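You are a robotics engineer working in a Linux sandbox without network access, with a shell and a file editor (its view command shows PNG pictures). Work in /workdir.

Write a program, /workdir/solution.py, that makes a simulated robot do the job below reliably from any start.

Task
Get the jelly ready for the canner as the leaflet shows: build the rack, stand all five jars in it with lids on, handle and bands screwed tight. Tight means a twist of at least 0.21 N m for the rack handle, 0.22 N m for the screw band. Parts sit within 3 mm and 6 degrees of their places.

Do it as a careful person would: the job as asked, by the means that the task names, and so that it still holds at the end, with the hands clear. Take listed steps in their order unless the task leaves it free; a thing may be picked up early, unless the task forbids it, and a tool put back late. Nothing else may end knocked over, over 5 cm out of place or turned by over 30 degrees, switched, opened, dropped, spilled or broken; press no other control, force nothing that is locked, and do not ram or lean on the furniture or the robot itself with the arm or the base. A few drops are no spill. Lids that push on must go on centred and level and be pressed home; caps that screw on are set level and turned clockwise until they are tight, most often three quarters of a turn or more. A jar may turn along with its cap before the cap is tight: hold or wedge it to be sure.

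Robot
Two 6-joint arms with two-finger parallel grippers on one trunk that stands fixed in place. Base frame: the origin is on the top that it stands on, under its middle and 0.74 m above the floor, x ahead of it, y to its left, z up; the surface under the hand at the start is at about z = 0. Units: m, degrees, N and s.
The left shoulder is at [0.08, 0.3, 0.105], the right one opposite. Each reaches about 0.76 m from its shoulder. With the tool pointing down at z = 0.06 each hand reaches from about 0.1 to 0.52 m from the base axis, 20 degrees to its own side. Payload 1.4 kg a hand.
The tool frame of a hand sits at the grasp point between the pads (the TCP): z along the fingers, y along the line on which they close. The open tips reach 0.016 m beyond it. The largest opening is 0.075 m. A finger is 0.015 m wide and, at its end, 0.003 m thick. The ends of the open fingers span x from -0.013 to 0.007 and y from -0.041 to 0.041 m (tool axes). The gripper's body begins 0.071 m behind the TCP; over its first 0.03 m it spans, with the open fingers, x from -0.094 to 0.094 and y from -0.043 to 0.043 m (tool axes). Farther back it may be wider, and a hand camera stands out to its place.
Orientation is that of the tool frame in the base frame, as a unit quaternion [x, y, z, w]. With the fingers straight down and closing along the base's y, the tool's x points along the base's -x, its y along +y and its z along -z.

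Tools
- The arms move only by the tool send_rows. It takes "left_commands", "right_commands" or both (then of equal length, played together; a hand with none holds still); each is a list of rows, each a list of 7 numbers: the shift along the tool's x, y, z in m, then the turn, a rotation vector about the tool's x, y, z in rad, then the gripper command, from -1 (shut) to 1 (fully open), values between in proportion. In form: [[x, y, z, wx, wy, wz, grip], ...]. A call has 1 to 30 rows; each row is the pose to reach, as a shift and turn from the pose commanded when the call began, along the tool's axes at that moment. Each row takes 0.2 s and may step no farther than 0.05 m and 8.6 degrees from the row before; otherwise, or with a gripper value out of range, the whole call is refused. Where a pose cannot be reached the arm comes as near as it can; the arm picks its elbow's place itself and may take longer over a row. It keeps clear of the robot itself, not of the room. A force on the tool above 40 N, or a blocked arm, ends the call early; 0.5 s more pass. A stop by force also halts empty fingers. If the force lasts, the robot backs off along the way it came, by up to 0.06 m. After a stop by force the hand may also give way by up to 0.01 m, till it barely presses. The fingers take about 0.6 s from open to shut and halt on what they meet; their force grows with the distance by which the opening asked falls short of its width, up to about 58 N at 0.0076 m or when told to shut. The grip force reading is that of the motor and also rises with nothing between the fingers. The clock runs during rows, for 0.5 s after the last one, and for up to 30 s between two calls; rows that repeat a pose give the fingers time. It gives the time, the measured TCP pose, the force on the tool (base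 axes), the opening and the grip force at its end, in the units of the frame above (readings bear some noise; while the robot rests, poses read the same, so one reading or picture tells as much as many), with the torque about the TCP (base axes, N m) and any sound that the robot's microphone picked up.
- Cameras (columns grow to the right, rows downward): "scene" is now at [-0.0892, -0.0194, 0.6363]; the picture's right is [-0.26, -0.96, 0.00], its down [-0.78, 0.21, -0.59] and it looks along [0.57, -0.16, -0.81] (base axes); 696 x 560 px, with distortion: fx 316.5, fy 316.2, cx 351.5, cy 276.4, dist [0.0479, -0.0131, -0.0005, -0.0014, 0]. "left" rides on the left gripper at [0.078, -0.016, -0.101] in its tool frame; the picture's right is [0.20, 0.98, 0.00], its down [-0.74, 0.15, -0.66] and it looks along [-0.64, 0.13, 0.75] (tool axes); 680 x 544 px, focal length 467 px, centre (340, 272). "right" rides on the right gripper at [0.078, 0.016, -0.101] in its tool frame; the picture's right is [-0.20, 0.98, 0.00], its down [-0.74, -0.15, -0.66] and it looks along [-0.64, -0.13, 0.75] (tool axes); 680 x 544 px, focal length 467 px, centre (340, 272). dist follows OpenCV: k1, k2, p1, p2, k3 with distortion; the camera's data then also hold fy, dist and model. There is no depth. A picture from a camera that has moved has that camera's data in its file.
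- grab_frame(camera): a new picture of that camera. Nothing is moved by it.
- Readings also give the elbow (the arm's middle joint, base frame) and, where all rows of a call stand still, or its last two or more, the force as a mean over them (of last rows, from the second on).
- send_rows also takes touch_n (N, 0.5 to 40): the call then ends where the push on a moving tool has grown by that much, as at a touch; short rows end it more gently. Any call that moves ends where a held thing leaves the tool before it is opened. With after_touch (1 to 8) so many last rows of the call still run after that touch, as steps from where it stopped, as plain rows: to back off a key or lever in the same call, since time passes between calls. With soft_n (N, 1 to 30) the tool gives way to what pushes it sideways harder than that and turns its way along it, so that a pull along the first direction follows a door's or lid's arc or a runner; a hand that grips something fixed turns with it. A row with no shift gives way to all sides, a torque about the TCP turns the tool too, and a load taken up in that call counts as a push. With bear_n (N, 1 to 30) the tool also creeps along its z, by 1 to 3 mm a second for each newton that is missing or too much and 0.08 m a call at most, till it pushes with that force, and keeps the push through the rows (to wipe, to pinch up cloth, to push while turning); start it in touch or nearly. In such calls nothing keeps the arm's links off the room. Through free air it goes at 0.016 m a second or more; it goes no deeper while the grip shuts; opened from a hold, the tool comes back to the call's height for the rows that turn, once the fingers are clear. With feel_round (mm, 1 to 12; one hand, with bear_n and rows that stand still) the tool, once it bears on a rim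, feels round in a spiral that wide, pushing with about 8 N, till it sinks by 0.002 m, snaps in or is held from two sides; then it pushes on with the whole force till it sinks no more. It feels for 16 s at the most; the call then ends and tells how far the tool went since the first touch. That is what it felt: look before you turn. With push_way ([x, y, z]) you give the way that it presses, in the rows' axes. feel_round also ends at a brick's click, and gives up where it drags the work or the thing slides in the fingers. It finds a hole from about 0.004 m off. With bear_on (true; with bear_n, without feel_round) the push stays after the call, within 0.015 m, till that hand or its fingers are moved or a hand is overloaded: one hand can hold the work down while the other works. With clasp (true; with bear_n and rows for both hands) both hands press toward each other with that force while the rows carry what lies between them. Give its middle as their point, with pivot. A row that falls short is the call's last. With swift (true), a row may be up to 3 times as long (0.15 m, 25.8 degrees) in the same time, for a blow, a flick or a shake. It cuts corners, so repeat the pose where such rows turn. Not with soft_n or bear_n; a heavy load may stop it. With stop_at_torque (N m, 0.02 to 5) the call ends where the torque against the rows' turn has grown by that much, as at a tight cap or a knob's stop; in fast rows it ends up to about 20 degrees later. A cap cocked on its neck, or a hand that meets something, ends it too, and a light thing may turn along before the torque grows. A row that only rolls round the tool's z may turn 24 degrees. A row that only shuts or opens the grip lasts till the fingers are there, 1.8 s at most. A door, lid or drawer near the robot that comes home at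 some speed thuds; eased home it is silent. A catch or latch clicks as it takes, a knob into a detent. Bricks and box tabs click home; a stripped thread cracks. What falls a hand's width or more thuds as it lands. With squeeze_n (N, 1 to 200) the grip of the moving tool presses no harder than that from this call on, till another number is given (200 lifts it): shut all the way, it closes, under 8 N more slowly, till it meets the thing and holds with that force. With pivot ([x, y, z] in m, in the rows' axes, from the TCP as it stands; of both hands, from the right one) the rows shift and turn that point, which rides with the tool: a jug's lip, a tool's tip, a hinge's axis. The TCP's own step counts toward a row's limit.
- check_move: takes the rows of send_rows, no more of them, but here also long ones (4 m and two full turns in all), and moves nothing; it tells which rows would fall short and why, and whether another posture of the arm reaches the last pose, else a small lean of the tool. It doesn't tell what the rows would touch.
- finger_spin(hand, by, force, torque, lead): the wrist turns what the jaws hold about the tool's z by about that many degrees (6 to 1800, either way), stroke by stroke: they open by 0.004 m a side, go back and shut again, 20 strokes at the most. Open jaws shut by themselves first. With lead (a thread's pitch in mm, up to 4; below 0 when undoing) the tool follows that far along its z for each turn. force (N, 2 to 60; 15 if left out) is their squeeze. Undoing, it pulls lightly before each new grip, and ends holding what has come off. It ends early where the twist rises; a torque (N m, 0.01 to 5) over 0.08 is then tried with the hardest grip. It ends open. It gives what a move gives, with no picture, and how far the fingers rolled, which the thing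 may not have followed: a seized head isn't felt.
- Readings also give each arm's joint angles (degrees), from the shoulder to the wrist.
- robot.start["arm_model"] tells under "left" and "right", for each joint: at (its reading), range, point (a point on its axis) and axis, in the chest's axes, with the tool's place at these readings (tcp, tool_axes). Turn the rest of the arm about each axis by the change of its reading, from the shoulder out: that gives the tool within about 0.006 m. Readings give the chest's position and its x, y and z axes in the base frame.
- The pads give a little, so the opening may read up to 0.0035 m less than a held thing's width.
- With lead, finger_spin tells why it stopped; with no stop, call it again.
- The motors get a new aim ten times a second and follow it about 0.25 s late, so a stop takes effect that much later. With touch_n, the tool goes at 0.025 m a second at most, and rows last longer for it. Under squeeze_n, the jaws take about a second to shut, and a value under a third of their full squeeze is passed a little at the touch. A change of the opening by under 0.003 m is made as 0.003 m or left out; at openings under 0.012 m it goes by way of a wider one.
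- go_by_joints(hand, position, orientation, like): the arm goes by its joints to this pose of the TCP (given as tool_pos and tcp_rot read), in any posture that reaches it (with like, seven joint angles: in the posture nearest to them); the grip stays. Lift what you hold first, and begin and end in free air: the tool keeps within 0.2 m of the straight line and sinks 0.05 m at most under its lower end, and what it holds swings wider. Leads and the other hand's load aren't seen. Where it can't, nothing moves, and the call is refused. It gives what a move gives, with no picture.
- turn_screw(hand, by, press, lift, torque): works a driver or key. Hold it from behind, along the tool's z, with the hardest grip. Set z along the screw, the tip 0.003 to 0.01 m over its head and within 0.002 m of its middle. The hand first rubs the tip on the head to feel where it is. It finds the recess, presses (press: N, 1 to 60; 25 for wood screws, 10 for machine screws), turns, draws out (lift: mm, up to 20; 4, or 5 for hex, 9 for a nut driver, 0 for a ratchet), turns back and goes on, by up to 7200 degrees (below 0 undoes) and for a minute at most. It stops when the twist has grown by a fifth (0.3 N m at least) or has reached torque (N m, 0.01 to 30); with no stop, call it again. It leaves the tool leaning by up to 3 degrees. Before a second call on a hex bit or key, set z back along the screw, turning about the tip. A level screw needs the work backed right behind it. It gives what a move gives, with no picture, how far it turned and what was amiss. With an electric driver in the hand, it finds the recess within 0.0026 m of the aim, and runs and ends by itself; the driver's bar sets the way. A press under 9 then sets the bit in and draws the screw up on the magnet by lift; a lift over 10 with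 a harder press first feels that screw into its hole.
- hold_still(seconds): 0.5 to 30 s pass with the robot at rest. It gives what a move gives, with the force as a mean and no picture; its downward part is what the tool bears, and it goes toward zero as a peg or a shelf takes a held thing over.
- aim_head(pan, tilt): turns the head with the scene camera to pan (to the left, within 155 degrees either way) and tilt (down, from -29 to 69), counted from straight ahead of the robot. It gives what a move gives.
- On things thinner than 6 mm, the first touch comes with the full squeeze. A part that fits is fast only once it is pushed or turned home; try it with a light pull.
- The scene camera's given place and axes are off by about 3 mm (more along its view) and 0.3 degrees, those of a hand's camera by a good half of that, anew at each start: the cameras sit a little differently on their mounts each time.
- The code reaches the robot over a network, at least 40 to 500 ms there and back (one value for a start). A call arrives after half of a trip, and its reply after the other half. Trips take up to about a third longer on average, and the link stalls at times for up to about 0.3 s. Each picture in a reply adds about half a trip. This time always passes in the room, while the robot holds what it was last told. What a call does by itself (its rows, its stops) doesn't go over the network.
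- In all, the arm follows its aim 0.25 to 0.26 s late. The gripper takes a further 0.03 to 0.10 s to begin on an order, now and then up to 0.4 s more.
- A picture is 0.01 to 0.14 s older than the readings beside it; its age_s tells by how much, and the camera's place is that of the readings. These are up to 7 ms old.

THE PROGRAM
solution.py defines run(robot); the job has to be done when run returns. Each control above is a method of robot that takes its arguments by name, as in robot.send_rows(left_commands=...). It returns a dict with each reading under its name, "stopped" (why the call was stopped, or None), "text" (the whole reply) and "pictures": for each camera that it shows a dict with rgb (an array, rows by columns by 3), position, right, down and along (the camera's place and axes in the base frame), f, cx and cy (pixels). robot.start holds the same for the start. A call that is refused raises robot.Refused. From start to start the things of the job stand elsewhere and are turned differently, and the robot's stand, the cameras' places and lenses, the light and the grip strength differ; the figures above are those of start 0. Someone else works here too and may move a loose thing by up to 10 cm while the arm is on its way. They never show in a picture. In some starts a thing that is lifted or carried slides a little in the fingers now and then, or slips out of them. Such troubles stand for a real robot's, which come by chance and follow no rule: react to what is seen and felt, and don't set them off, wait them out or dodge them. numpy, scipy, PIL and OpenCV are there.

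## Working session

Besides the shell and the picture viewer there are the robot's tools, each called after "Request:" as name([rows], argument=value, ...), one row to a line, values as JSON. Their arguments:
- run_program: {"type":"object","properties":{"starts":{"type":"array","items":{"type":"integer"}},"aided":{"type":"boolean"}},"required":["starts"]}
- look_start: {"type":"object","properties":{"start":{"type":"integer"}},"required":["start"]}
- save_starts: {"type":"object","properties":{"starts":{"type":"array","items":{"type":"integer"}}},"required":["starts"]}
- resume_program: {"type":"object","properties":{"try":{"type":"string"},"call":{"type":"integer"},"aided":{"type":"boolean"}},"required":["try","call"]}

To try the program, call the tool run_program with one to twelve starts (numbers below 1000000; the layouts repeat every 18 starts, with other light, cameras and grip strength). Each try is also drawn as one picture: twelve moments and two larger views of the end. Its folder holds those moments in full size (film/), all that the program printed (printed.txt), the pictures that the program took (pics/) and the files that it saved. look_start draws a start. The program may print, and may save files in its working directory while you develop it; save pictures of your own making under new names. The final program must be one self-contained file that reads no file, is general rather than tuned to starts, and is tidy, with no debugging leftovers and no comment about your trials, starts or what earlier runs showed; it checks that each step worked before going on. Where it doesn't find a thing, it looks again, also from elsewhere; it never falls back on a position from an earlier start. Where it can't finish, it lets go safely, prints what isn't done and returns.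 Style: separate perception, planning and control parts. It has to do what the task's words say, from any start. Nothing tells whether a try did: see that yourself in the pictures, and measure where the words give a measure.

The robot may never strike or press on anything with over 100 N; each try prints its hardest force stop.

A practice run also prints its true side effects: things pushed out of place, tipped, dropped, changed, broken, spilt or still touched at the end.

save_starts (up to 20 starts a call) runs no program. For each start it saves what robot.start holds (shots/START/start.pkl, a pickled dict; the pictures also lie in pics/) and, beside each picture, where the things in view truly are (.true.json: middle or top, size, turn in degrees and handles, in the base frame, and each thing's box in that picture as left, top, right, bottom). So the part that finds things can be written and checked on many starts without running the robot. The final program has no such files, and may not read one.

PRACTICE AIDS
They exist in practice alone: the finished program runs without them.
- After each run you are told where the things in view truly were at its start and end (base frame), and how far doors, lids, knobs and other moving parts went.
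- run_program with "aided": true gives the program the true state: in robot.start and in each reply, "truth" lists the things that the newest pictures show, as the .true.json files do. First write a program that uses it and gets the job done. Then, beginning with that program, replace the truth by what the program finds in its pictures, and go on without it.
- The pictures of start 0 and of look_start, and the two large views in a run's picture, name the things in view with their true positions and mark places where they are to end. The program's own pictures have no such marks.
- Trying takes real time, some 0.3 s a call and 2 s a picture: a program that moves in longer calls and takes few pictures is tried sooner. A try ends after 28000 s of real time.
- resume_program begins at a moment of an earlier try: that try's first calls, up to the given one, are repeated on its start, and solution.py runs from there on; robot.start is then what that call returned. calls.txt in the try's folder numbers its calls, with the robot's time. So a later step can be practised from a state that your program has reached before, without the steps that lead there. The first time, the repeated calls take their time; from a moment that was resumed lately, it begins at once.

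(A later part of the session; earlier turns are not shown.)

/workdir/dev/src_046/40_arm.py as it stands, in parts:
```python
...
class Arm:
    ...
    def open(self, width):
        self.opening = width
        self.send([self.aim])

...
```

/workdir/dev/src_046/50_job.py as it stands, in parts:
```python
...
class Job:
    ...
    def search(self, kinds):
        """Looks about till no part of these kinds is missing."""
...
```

```bash
cd /workdir/dev/src; cat 30_room*; cat ../lib.py; cat ../watch.py
```

```text
# ---------------------------------------------------------------------------
# Planning: free space and routes through it
# ---------------------------------------------------------------------------

def box_points(low, high, step=0.009):
    """Points on the faces of a box."""
    ticks = [np.linspace(a, b, int(abs(b - a) / step) + 2) for a, b in zip(low, high)]
    points = np.stack(np.meshgrid(*ticks), -1).reshape(-1, 3)
    return points[np.any((points == low) | (points == high), axis=1)]


def tube_points(a, b, radius, step=0.02):
    """Points on the wall of a tube from a to b."""
    middles, ways = along_line(a, b, int(np.linalg.norm(np.subtract(b, a)) / step) + 2)
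    across = np.linalg.svd(ways[:1])[2][1:]
    return (middles[:, None] + radius * ring(10)[0][:, :2] @ across).reshape(-1, 3)


@cache
def hand_points(side, width):
    """Points on the hand's skin, in tool axes."""
    pieces = [box_points(PALM.min(0), PALM.max(0), 0.012),
              apply(camera_mount(side), box_points((-0.0115, -0.0115, -0.023), (0.0115, 0.0115, 0))),
              tube_points((0.08, 0, -0.11), (-0.02, 0, -0.114), 0.007, 0.012),
              tube_points((-0.044, 0, -0.086), (-0.044, 0, -0.2), 0.031), tube_points((-0.08, 0, -0.086), (-0.08, 0, -0.11), 0.018)]
    for z in np.linspace(0.0155, -0.066, 16):
        low, high, thick = (np.interp(-z, -FINGER_LEVELS[:, 0], FINGER_LEVELS[:, k]) for k in (1, 2, 3))
        for y in (width / 2, width / 2 + thick):
            line = np.linspace((low, y, z), (high, y, z), int((high - low) / 0.008) + 2)
            pieces += [line, line * (1, -1, 1)]
    return np.vstack(pieces)


COLUMN = tube_points((0, 0, 0), (0, 0, 0.14), 0.055)
UPPER_ARM = tube_points((0.02, 0, 0.09), (0.02, 0, 0.39), 0.05)
FOREARM = np.vstack([tube_points((0.06, 0, 0.425), (0.28, 0, 0.429), 0.04),
                     tube_points((0.02, -0.05, 0.369), (0.02, 0.05, 0.369), 0.05)])
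WRIST = np.vstack([tube_points((0.24, 0, 0.355), (0.37, 0, 0.355), 0.034),
                   tube_points((0.265, -0.045, 0.429), (0.265, 0.045, 0.429), 0.036)])


LEEWAYS = np.array([0.025, 0.018, 0.011, 0])    # that count like the margins of a room
CHANCE = np.random.default_rng(0)
LEVERS = np.array([0.35, 0.35, 0.3, 0.22, 0.2, 0.1])    # m that the hand moves for a radian of each joint
REACH_MARKS = np.array([(0, 0, 0.02), (0.1, 0, -0.1), (-0.1, 0.05, -0.06), (-0.1, -0.05, -0.06)])


def travel(a, b):
    """How far the hand's outermost corners move from one pose to another."""
    return np.linalg.norm(apply(a, REACH_MARKS) - apply(b, REACH_MARKS), axis=1).max()


def backed(tool, back, up=0.0):
    return shifted(tool, up * UP - back * tool[:3, 2])


@cache
def palm_points(side):
    """Points on the hand behind its fingers, in tool axes."""
    points = hand_points(side, 0.056)
    return points[points[:, 2] < -0.045][::2]


def box_distance(points, low, high):
    return np.linalg.norm(points - np.clip(points, low, high), axis=1).min()


def leeway(side, read):
    """How much nearer to the arms' feet and upper arms a hand could at best come before the robot halts it."""
    links = link_frames(side, read)
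    points = np.vstack([apply(links[5] @ pose(TOOL_DOWN, HOME_TCP), palm_points(side)), apply(links[3], WRIST)])
    uppers = apply(inverse(links[1]), points) - (0.02, 0, 0), points - BASES[opposite(side)]
    return min(*(box_distance(upper, (0, 0, 0.1), (0, 0, 0.37)) - 0.045 for upper in uppers),
               *(box_distance(points - base, (0, -0.05, 0), (0, 0.05, 0.07)) - 0.052 for base in BASES.values()))


class Room:
    """The height of whatever stands on each spot of the table, with everything grown by several margins."""

    MARGINS = (0.014, 0.008, 0.003, 0.0)
    CELL = 0.002
    CORNER = np.array([-0.5, -0.9])
    SHAPE = np.array([900, 650])

    def __init__(self, columns, bodies=None):
        """A column is a ground outline, a radius round that and a height. Bodies are points on the other arm."""
        self.bodies = None if bodies is None else cKDTree(bodies)
        self.tops = np.empty((len(self.MARGINS), *self.SHAPE), np.float32)
        for top, margin in zip(self.tops, self.MARGINS):
            top[:] = 0.3 * margin
            for outline, radius, height in sorted(columns, key=lambda column: column[2]):
                cells = np.round((np.reshape(outline, (-1, 3))[:, :2] - self.CORNER) / self.CELL * 8).astype(np.int32)
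                level = height + margin * (1 if height > 0.02 else 0.3)
                cv2.fillConvexPoly(top, cells, level, shift=3)
                cv2.polylines(top, [cells[np.r_[:len(cells), 0]]], False, level,
                              max(1, round(2 * (radius + margin) / self.CELL)), shift=3)

    def cells(self, points):
        cells = ((points[..., :2] - self.CORNER) / self.CELL + 0.5).astype(int)
        return np.clip(cells[..., 1], 0, self.SHAPE[0] - 1), np.clip(cells[..., 0], 0, self.SHAPE[1] - 1)

    def crowding(self, points):
        """How many of the margins these points break."""
        rows, columns = self.cells(points)
        broken = int(np.sum(np.any(points[:, 2] <= self.tops[:, rows, columns], axis=1)))
        if self.bodies is not None and broken < len(self.MARGINS):
            nearest = self.bodies.query(points[::2], distance_upper_bound=0.03)[0].min()
            broken = max(broken, int(np.sum(nearest < np.add(self.MARGINS, 0.008))))
        return broken


class Mover:
    """An arm with a certain opening and cargo (a part in tool axes), for asking where it may be."""

    def __init__(self, model, width, cargo=None, looking=False):
        """If it is looking, the line from its camera to the fingers has to be free, too."""
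        self.model, self.side, self.cargo = model, model.side, cargo
        self.points = hand_points(self.side, round(width, 3))
        if looking:
            self.points = np.vstack([self.points, np.linspace(model.mount[:3, 3], (0, 0, 0.03), 21)[1:13]])
        if cargo:
            self.points = np.vstack([self.points, hull_points(cargo.kind, cargo.frame)])

    def body(self, tool, q):
        links = self.model.links(q)
        return np.vstack([apply(tool, self.points), apply(links[2], FOREARM), apply(links[3], WRIST)])

    def crowding(self, tool, room, margin=0.03):
        """How many of the room's margins the arm breaks in this pose, and its joints; infinitely many out of reach."""
        if (q := self.model.joints(tool, margin)) is None:
            return np.inf, None
        broken = room.crowding(self.body(tool, q))
        if broken < len(room.MARGINS) and min(distance(tool[:3, 3], base) for base in BASES.values()) < 0.28:
            broken = max(broken, int(np.sum(leeway(self.side, q - self.model.offset) < LEEWAYS)))
        return broken, q

    def cleared(self, tool, room):
        """This pose, or the first one above it that is free if the arm seems to touch something there."""
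        poses = (backed(tool, 0, rise) for rise in np.arange(0, 0.06, 0.01))
        return next((raised for raised in poses if self.crowding(raised, room, -0.1)[0] < len(room.MARGINS)), tool)

    def route(self, start, goal, room):
        """A free way between two poses, as wide of things as may be: the joints at its corners, or None."""
        out = self.cleared(start, room)
        ends = [(end, *self.crowding(end, room, -0.1)) for end in (out, goal)]
        if any(q is None for _, _, q in ends):
            return None
        lowest = min(start[2, 3], goal[2, 3], 0.08) - 0.012
        steepest = self.cargo and max(map(self.tilt, (start, goal)))

        def fits(q):
            tool = self.model.tool(q)
            if tool[2, 3] < lowest or self.cargo and self.tilt(tool) > steepest + sway * self.cargo.kind.tilt:
                return False
            crowding, solved = self.crowding(tool, room, -0.1)
            allowed = max(usual, *(min(tight, 3) - int(travel(tool, end) / 0.03) for end, tight, _ in ends))
            return crowding <= allowed and abs(solved[0] - q[0]) < 0.01 and self.wrist_radius(tool) > 0.04

        limits = JOINT_LOW + self.model.offset + 0.05, JOINT_HIGH + self.model.offset - 0.05
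        for usual, sway, tries in ((0, 1, 200), (0, 2.5, 200), (1, 2.5, 250), (2, 3, 1200)):
            if corners := find_way(ends[0][2], ends[1][2], limits, fits, tries):
                rise = [self.crowding(start, room, -0.1)[1]] if out[2, 3] > start[2, 3] else []
                return rise + straighten(corners, fits)
        return None

    def tilt(self, tool):
        return np.arccos(np.clip((tool @ self.cargo.frame)[2, 2], -1, 1))

    def wrist_radius(self, tool):
        return distance(apply(tool, WRIST_CENTRE), BASES[self.side])


def span(a, b):
    """About how far the hand moves between two joint positions."""
    return np.linalg.norm((b - a) * LEVERS, axis=-1)


def steps(a, b):
    return np.linspace(a, b, int(span(a, b) / 0.008) + 2)[1:]


def is_free(a, b, fits):
    path = steps(a, b)
    return all(fits(path[k]) for k in sorted(range(len(path) - 1), key=lambda k: -(k + 1 & ~k)))


def find_way(start, goal, limits, fits, tries):
    """Grows a tree of free straight moves from either end, toward random aims and each other, till they meet."""
    if is_free(start, goal, fits):
        return [start, goal]
    trees = [[start]], [[goal]]
    for count in range(tries):
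        aim = np.clip(start + (goal - start) * CHANCE.uniform(-0.2, 1.2, 6) + CHANCE.normal(0, 0.3, 6), *limits)
        chains = {}
        for end in (count % 2, 1 - count % 2):
            chain = trees[end][span(np.array([chain[-1] for chain in trees[end]]), aim).argmin()]
            if reached := list(itertools.takewhile(fits, steps(chain[-1], aim))):
                trees[end].extend(chain + [q] for q in reached[::-4])
                chain = chain + reached[-1:]
            chains[end], aim = chain, chain[-1]
        if span(chains[0][-1], chains[1][-1]) < 1e-6:
            return chains[0] + chains[1][-2::-1]
    return None


def straighten(corners, fits):
    """Shortens a way by going, from either end in turn, straight to the farthest point that can be reached."""
    for _ in range(4 if len(corners) > 2 else 0):
        points = [corners[0], *itertools.chain(*(steps(a, b)[::-3][::-1] for a, b in zip(corners, corners[1:])))]
        reached = [0]
        while (here := reached[-1]) < len(points) - 1:
            farther = range(len(points) - 1, here + 1, -1)
            reached.append(next((k for k in farther if is_free(points[here], points[k], fits)), here + 1))
        corners = [points[k] for k in reached[::-1]]
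    return corners


import sys, glob, os, pickle, cv2, numpy as np
np.set_printoptions(precision=3,suppress=True,linewidth=190)
exec(''.join(open(f).read() for f in sorted(glob.glob('/workdir/dev/src/*.py'))))
def load(run):
    run=sorted(glob.glob(f'/workdir/runs/{run}*'))[0]
    log=pickle.load(open(run+'/log.pkl','rb'))
    fs=sorted([f for f in glob.glob(f'{run}/pics/*.png') if not os.path.basename(f).startswith('000_')],key=lambda f:int(os.path.basename(f).split('_')[0]))
    pics=[e for e in log if 'pic' in e]
    fs=fs[len(fs)-len(pics):]
    for e,f in zip(pics,fs):
        e['cam']=list(e['pic'])[0]; e['p']=e['pic'][e['cam']]; e['file']=f
    return log,[None]+pics
def picture(e): return dict(e['p'],rgb=cv2.imread(e['file'])[:,:,::-1].copy())
def view_of(e):
    v=View(picture(e),e['state'][e['cam']]['cam'] if e['cam']!='scene' and 'state' in e else None)
    return v
def grid(ims,cols,out):
    ims=list(ims)
    while len(ims)%cols: ims.append(np.zeros_like(ims[0]))
    cv2.imwrite(f'/workdir/tmp/{out}.png',np.vstack([np.hstack(ims[i:i+cols]) for i in range(0,len(ims),cols)])[:,:,::-1])
def show(v,items,Z=3,S=110,c=None,asp=.7):
    P=[trace(v,sh,F)[1] for sh,F in items]; c=np.vstack(P).mean(0).round() if c is None else np.array(c)
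    im=cv2.warpAffine(v.rgb,np.array([[Z,0,-Z*(c[0]-S)+(Z-1)/2],[0,Z,-Z*(c[1]-S*asp)+(Z-1)/2]],float),(int(2*S*Z),int(2*asp*S*Z)),flags=cv2.INTER_CUBIC)
    for px,col in zip(P,((0,0,255),(0,255,0),(255,0,255),(0,255,255))*9):
        for p in px: cv2.circle(im,tuple(((p-(c-(S,S*asp)))*Z+(Z-1)/2).round().astype(int)),2 if Z>2 else 1,col,-1)
    return im
def hview(e):
    v=view_of(e); st=e['state'][e['cam']]; hide_hand(v,st['tool'],st['width']); return v,st['tool']
def world_of(e):
    w=World(); d=e['world']; K={k.name:k for k in KINDS+(SEALED_JAR,)}
    w.mats,w.leaflet,w.rack,w.cloth,w.pucks=d['mats'],d['leaflet'],d['rack'],d['cloth'],d['pucks']
    w.loose=[Part(K[n],F,s) for n,F,s in d['loose']]; w.ghosts=[Part(K[n],F,s) for n,F,s in d['ghosts']]
    w.placed={(K[n],p):F for (n,p),F in d['placed'].items()}; w.tight={(K[n],p) for n,p in d['tight']}; w.sealed=d.get('sealed',set()); w.upset={K[n] for n in d.get('upset',())}
    return w
def note(*a,**k): pass
def loose_of(w,kind,near=None):
    ps=[p for p in w.loose if p.kind is kind]
    return ps[0] if near is None else min(ps,key=lambda p:distance(p.middle,near))
def tru(e,name): return [(t['centre'],t['yaw'],t['tilt']) for t in e['truth'] if name in t['name']]
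def model_of(e,side):
    st=e['state'][side]; vals=np.r_[st['values'],np.zeros(21)][:21]; vals[6:12]=0
    m=ArmModel(side,inverse(st['tool'])@st['cam'],np.radians([0,25,-14.5,-10.3,0,0]),vals)
    m.stand=st['tool']@inverse(forward(side,st['q']))
    return m

# ---- development only ----
import pickle, time, traceback
np.set_printoptions(precision=2, suppress=True, linewidth=220)
TRUE_NAMES = {'jar': 'jelly', 'sealed jar': 'jelly'}
class Watch:
    log = []; truth = []; t = 0; ncall = 0; npic = 0; job = None; lines = []; t0 = time.time(); marks = []; t0sim = 0; span = 4200; most = 14
def _fmt(k, v):
    if k in ('truth', 'truth2'):
        kind, F = v; name = kind if isinstance(kind, str) else TRUE_NAMES.get(kind.name, kind.name)
        c = F[:3, 3] if isinstance(kind, str) else Part(kind, F).middle
        ts = sorted([t for t in Watch.truth if name in t['name']], key=lambda t: distance(t['centre'], c))[:1]
        return ''.join('T[%s %+.0f,%+.0f z%.0f y%d t%d]' % (name[:3], *((np.array(t['centre']) - c)[:2] * 1e3), 1e3 * t['foot_top_z'][0], t['yaw'], t['tilt']) for t in ts)
    if k == 'hop':
        held = inverse(v.tool) @ v.frame
        return '%s grip%d lean%.0f from %s to %s %s cost %.1f q%s' % (v.side, v.part.kind.grips.index(v.grip), np.degrees(np.arctan2(-held[0, 2], -held[2, 2])), _fmt('', v.frame), v.spot.place, _fmt('', v.spot.frame), v.cost, np.degrees(solve_joints(v.side, v.tool)).round().astype(int))
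    if k == 'world':
        return ' '.join('%s%s(%.0f,%.0f)' % (p.kind.name[0], '' if p.upright else '_', *p.middle[:2] * 1e3) for p in v.loose)
    if k == 'trace': return ' < '.join('%s:%d' % (f.name, f.lineno) for f in traceback.extract_tb(__import__('sys').exc_info()[2])[::-1])
    if isinstance(v, np.ndarray) and v.shape == (4, 4): return '(%.0f,%.0f,%.1f t%.0f)' % (*v[:3, 3] * 1e3, np.degrees(np.arccos(np.clip(v[2, 2], -1, 1))))
    if isinstance(v, np.ndarray) and v.shape == (6,) and k in ('moved', 'miss', 'off'): return '%s=(%.1f %.1f %.1f|%.1f %.1f %.1f)' % (k, *v[:3] * 1e3, *np.degrees(v[3:]))
    if isinstance(v, np.ndarray): return '%s=[%s]' % (k, ' '.join(('%.1f' if np.abs(v).max() > 2 else '%.2f') % x for x in v.ravel()))
    return '%s=%.2f' % (k, v) if isinstance(v, float) else '%s=%s' % (k, v)
def note(*words, **kw):
    line = '%5.0f #%d p%d ' % (Watch.t, Watch.ncall, Watch.npic) + ' '.join(words) + ' ' + ' '.join(_fmt(k, v) for k, v in kw.items())
    Watch.lines.append(line)
    if Watch.job:
        with open('notes.txt', 'a') as f: f.write(line + '\n')
def dump_world(w):
    P = lambda p: (p.kind.name, p.frame.copy(), p.sure)
    return dict(mats=w.mats, leaflet=w.leaflet, rack=w.rack, cloth=w.cloth, pucks=list(w.pucks), loose=[P(p) for p in w.loose], ghosts=[P(p) for p in w.ghosts],
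                placed={(k.name, p): f for (k, p), f in w.placed.items()}, tight={(k.name, p) for k, p in w.tight}, sealed=set(w.sealed), upset={k.name for k in w.upset})
class Cap(Exception): pass
class Spy:
    def __init__(s, robot): s._r = robot; s.start = robot.start; s.Refused = robot.Refused
    def __getattr__(s, name):
        f = getattr(s._r, name)
        def g(**kw):
            if Watch.t - Watch.t0sim > Watch.span or Watch.job.setbacks > Watch.most: raise Cap()
            r = f(**kw); Watch.ncall += 1; Watch.t = r.get('t', Watch.t)
            if r.get('truth') is not None: Watch.truth = r['truth']
            if r.get('sound'): note('SOUND', str(r['sound']))
            if r.get('pictures'):
                Watch.npic += 1; job = Watch.job
                Watch.log.append(dict(npic=Watch.npic, ncall=Watch.ncall, t=Watch.t, truth=r.get('truth'), pic={c: {k: v for k, v in p.items() if k != 'rgb'} for c, p in r['pictures'].items()}, world=dump_world(job.world),
                    state={side: dict(tool=h.tool, q=h.q, cam=h.tool @ h.model.mount, width=h.width, values=h.model.values, cargo=h.cargo and (h.cargo.kind.name, h.cargo.frame.copy(), h.cargo.kind is SEALED_JAR)) for side, h in job.hands.items()}))
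                if Watch.npic % 20 == 0: pickle.dump(Watch.log, open('log.pkl', 'wb'))
            return r
        return g
def watch(job):
    Watch.job = job; job.link.robot = Spy(job.link.robot)
_run = run
def run(robot):
    try: _run(robot)
    except Cap: print('CAP', Watch.job.world.undone())
    finally:
        pickle.dump(Watch.log, open('log.pkl', 'wb')); print('t=%.0f calls=%d pics=%d real=%.0f cpu=%.0f' % (Watch.t, Watch.ncall, Watch.npic, time.time() - Watch.t0, time.process_time()))
```

```bash
cd /workdir; cat tmp/sub.py; cat tmp/v2.py; grep -h ASTRAY runs/04[46]*/notes.txt | cut -c1-120 | head -20; python3 - <<'E'
import glob,re,numpy as np
s=[]
for f in glob.glob('runs/04[46]*/notes.txt'):
    for l in open(f):
        if ' lowered ' in l and 'T[lid' in l: s.append(float(re.search(r'sunk=(\S+)',l).group(1)))
print(len(s),np.histogram(s,np.arange(-6,7,1.0)))
E
```

```text
def sub(f,a,b,n=1):
    p='/workdir/dev/src/'+f.replace('.py','')+'.py' if not f.startswith('/') else f; s=open(p).read(); assert s.count(a)>=1,(f,a); open(p,'w').write(s.replace(a,b) if n==0 else s.replace(a,b,n))
def between(f,a,b,new):
    p='/workdir/dev/src/'+f.replace('.py','')+'.py' if not f.startswith('/') else f; s=open(p).read(); i=s.index(a); j=s.index(b,i+1) if b else len(s); open(p,'w').write(s[:i]+new+s[j:])
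exec(open('/workdir/dev/lib.py').read())
ims=[]
for a in sys.argv[2:]:
    r,n=a.split(':'); log,P=load(f'{sys.argv[1]}_start{r}'); im=cv2.resize(picture(P[int(n)])['rgb'],(476,381),interpolation=cv2.INTER_AREA); cv2.putText(im,a,(5,20),0,.7,(255,255,0),2); ims.append(im)
grid(ims,3 if len(ims)!=4 else 2,'o')
 1915 #1011 p209 ASTRAY by=[-0.5 4.0 -9.8 7.0 -0.0 -0.4]
 2071 #1293 p254 ASTRAY by=[-0.6 3.1 -8.3 5.4 -0.1 -0.7]
 3072 #1668 p394 ASTRAY by=[-0.7 -0.6 -2.3 1.2 -2.1 0.4]
 2672 #1428 p298 ASTRAY by=[2.3 -0.7 -0.5 -1.1 2.6 1.0]
 2788 #1475 p315 ASTRAY by=[0.2 -2.2 -2.0 3.3 -9.6 0.5]
 2815 #1486 p317 ASTRAY by=[0.1 -0.8 0.2 5.3 0.5 -0.9]
130 (array([ 2,  1, 15, 10, 19, 12,  8, 15, 23, 16,  2,  0]), array([-6., -5., -4., -3., -2., -1.,  0.,  1.,  2.,  3.,  4.,  5.,  6.]))
```

```bash
cd /workdir; ls runs/046_start135*/; head -c 600 runs/046_start135*/calls.txt; echo; grep -i -c "short\|reach" runs/046_start135*/calls.txt; sed -n 1,3p runs/046_start135*/printed.txt | cut -c1-200; grep -rhi "short" runs/0[0-3]*/printed.txt | cut -c1-260 | sort | uniq -c | sort -rn | head -5
```

```text
calls.txt
film
film.png
log.pkl
notes.txt
pics
printed.txt
solution.py
1 2.5 s send_rows
2 5.0 s send_rows
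3 9.9 s send_rows
4 14.8 s send_rows
5 14.9 s grab_frame
6 23.6 s send_rows
7 25.9 s send_rows
8 26.1 s grab_frame
9 28.1 s send_rows
10 28.3 s grab_frame
11 30.2 s send_rows
12 30.3 s grab_frame
13 33.0 s send_rows
14 33.2 s grab_frame
15 35.8 s send_rows
16 36.0 s grab_frame
17 37.8 s send_rows
18 38.0 s grab_frame
19 39.8 s send_rows
20 40.0 s grab_frame
21 47.0 s send_rows
22 49.1 s send_rows
23 56.4 s send_rows
24 57.7 s send_rows
25 58.0 s grab_frame
26 61.1 s send_rows
27 61.2 s grab_frame
28 63.1 s send_rows
29 63.2 s grab_frame
30 66.1 s send_rows
3
0
Setback: the right arm was stopped: stopped in row 9 (right hand): the held thing left the tool; the commanded pose is now the measured one.
Setback: the jar is not where it was.
Setback: the left arm finds no free way.
      1 {'stopped': None, 'text': 'left hand would fall short: row 1 (row 1: joint 4 at its end (1 is at the shoulder); short by 0.563 m and 0.0 degrees; no clear posture reaches the last pose from here)', 'left hand would fall short': 'row 1 (row 1: joint 4 at its en
      1 {'stopped': None, 'text': 'left hand would fall short: row 1 (row 1: joint 4 at its end (1 is at the shoulder); short by 0.066 m and 0.0 degrees; no clear posture reaches the last pose from here; it does with the tool turned by [0.0, -15.0, 0.0] degrees about 
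      1 right hand out of reach, approached as far as the arm can: row 1 (row 1: joint 4 at its end (1 is at the shoulder); short by 0.017 m and 0.0 degrees)
      1 left hand out of reach, approached as far as the arm can: row 1 (row 1: joint 4 at its end (1 is at the shoulder); short by 0.006 m and 0.0 degrees)
```

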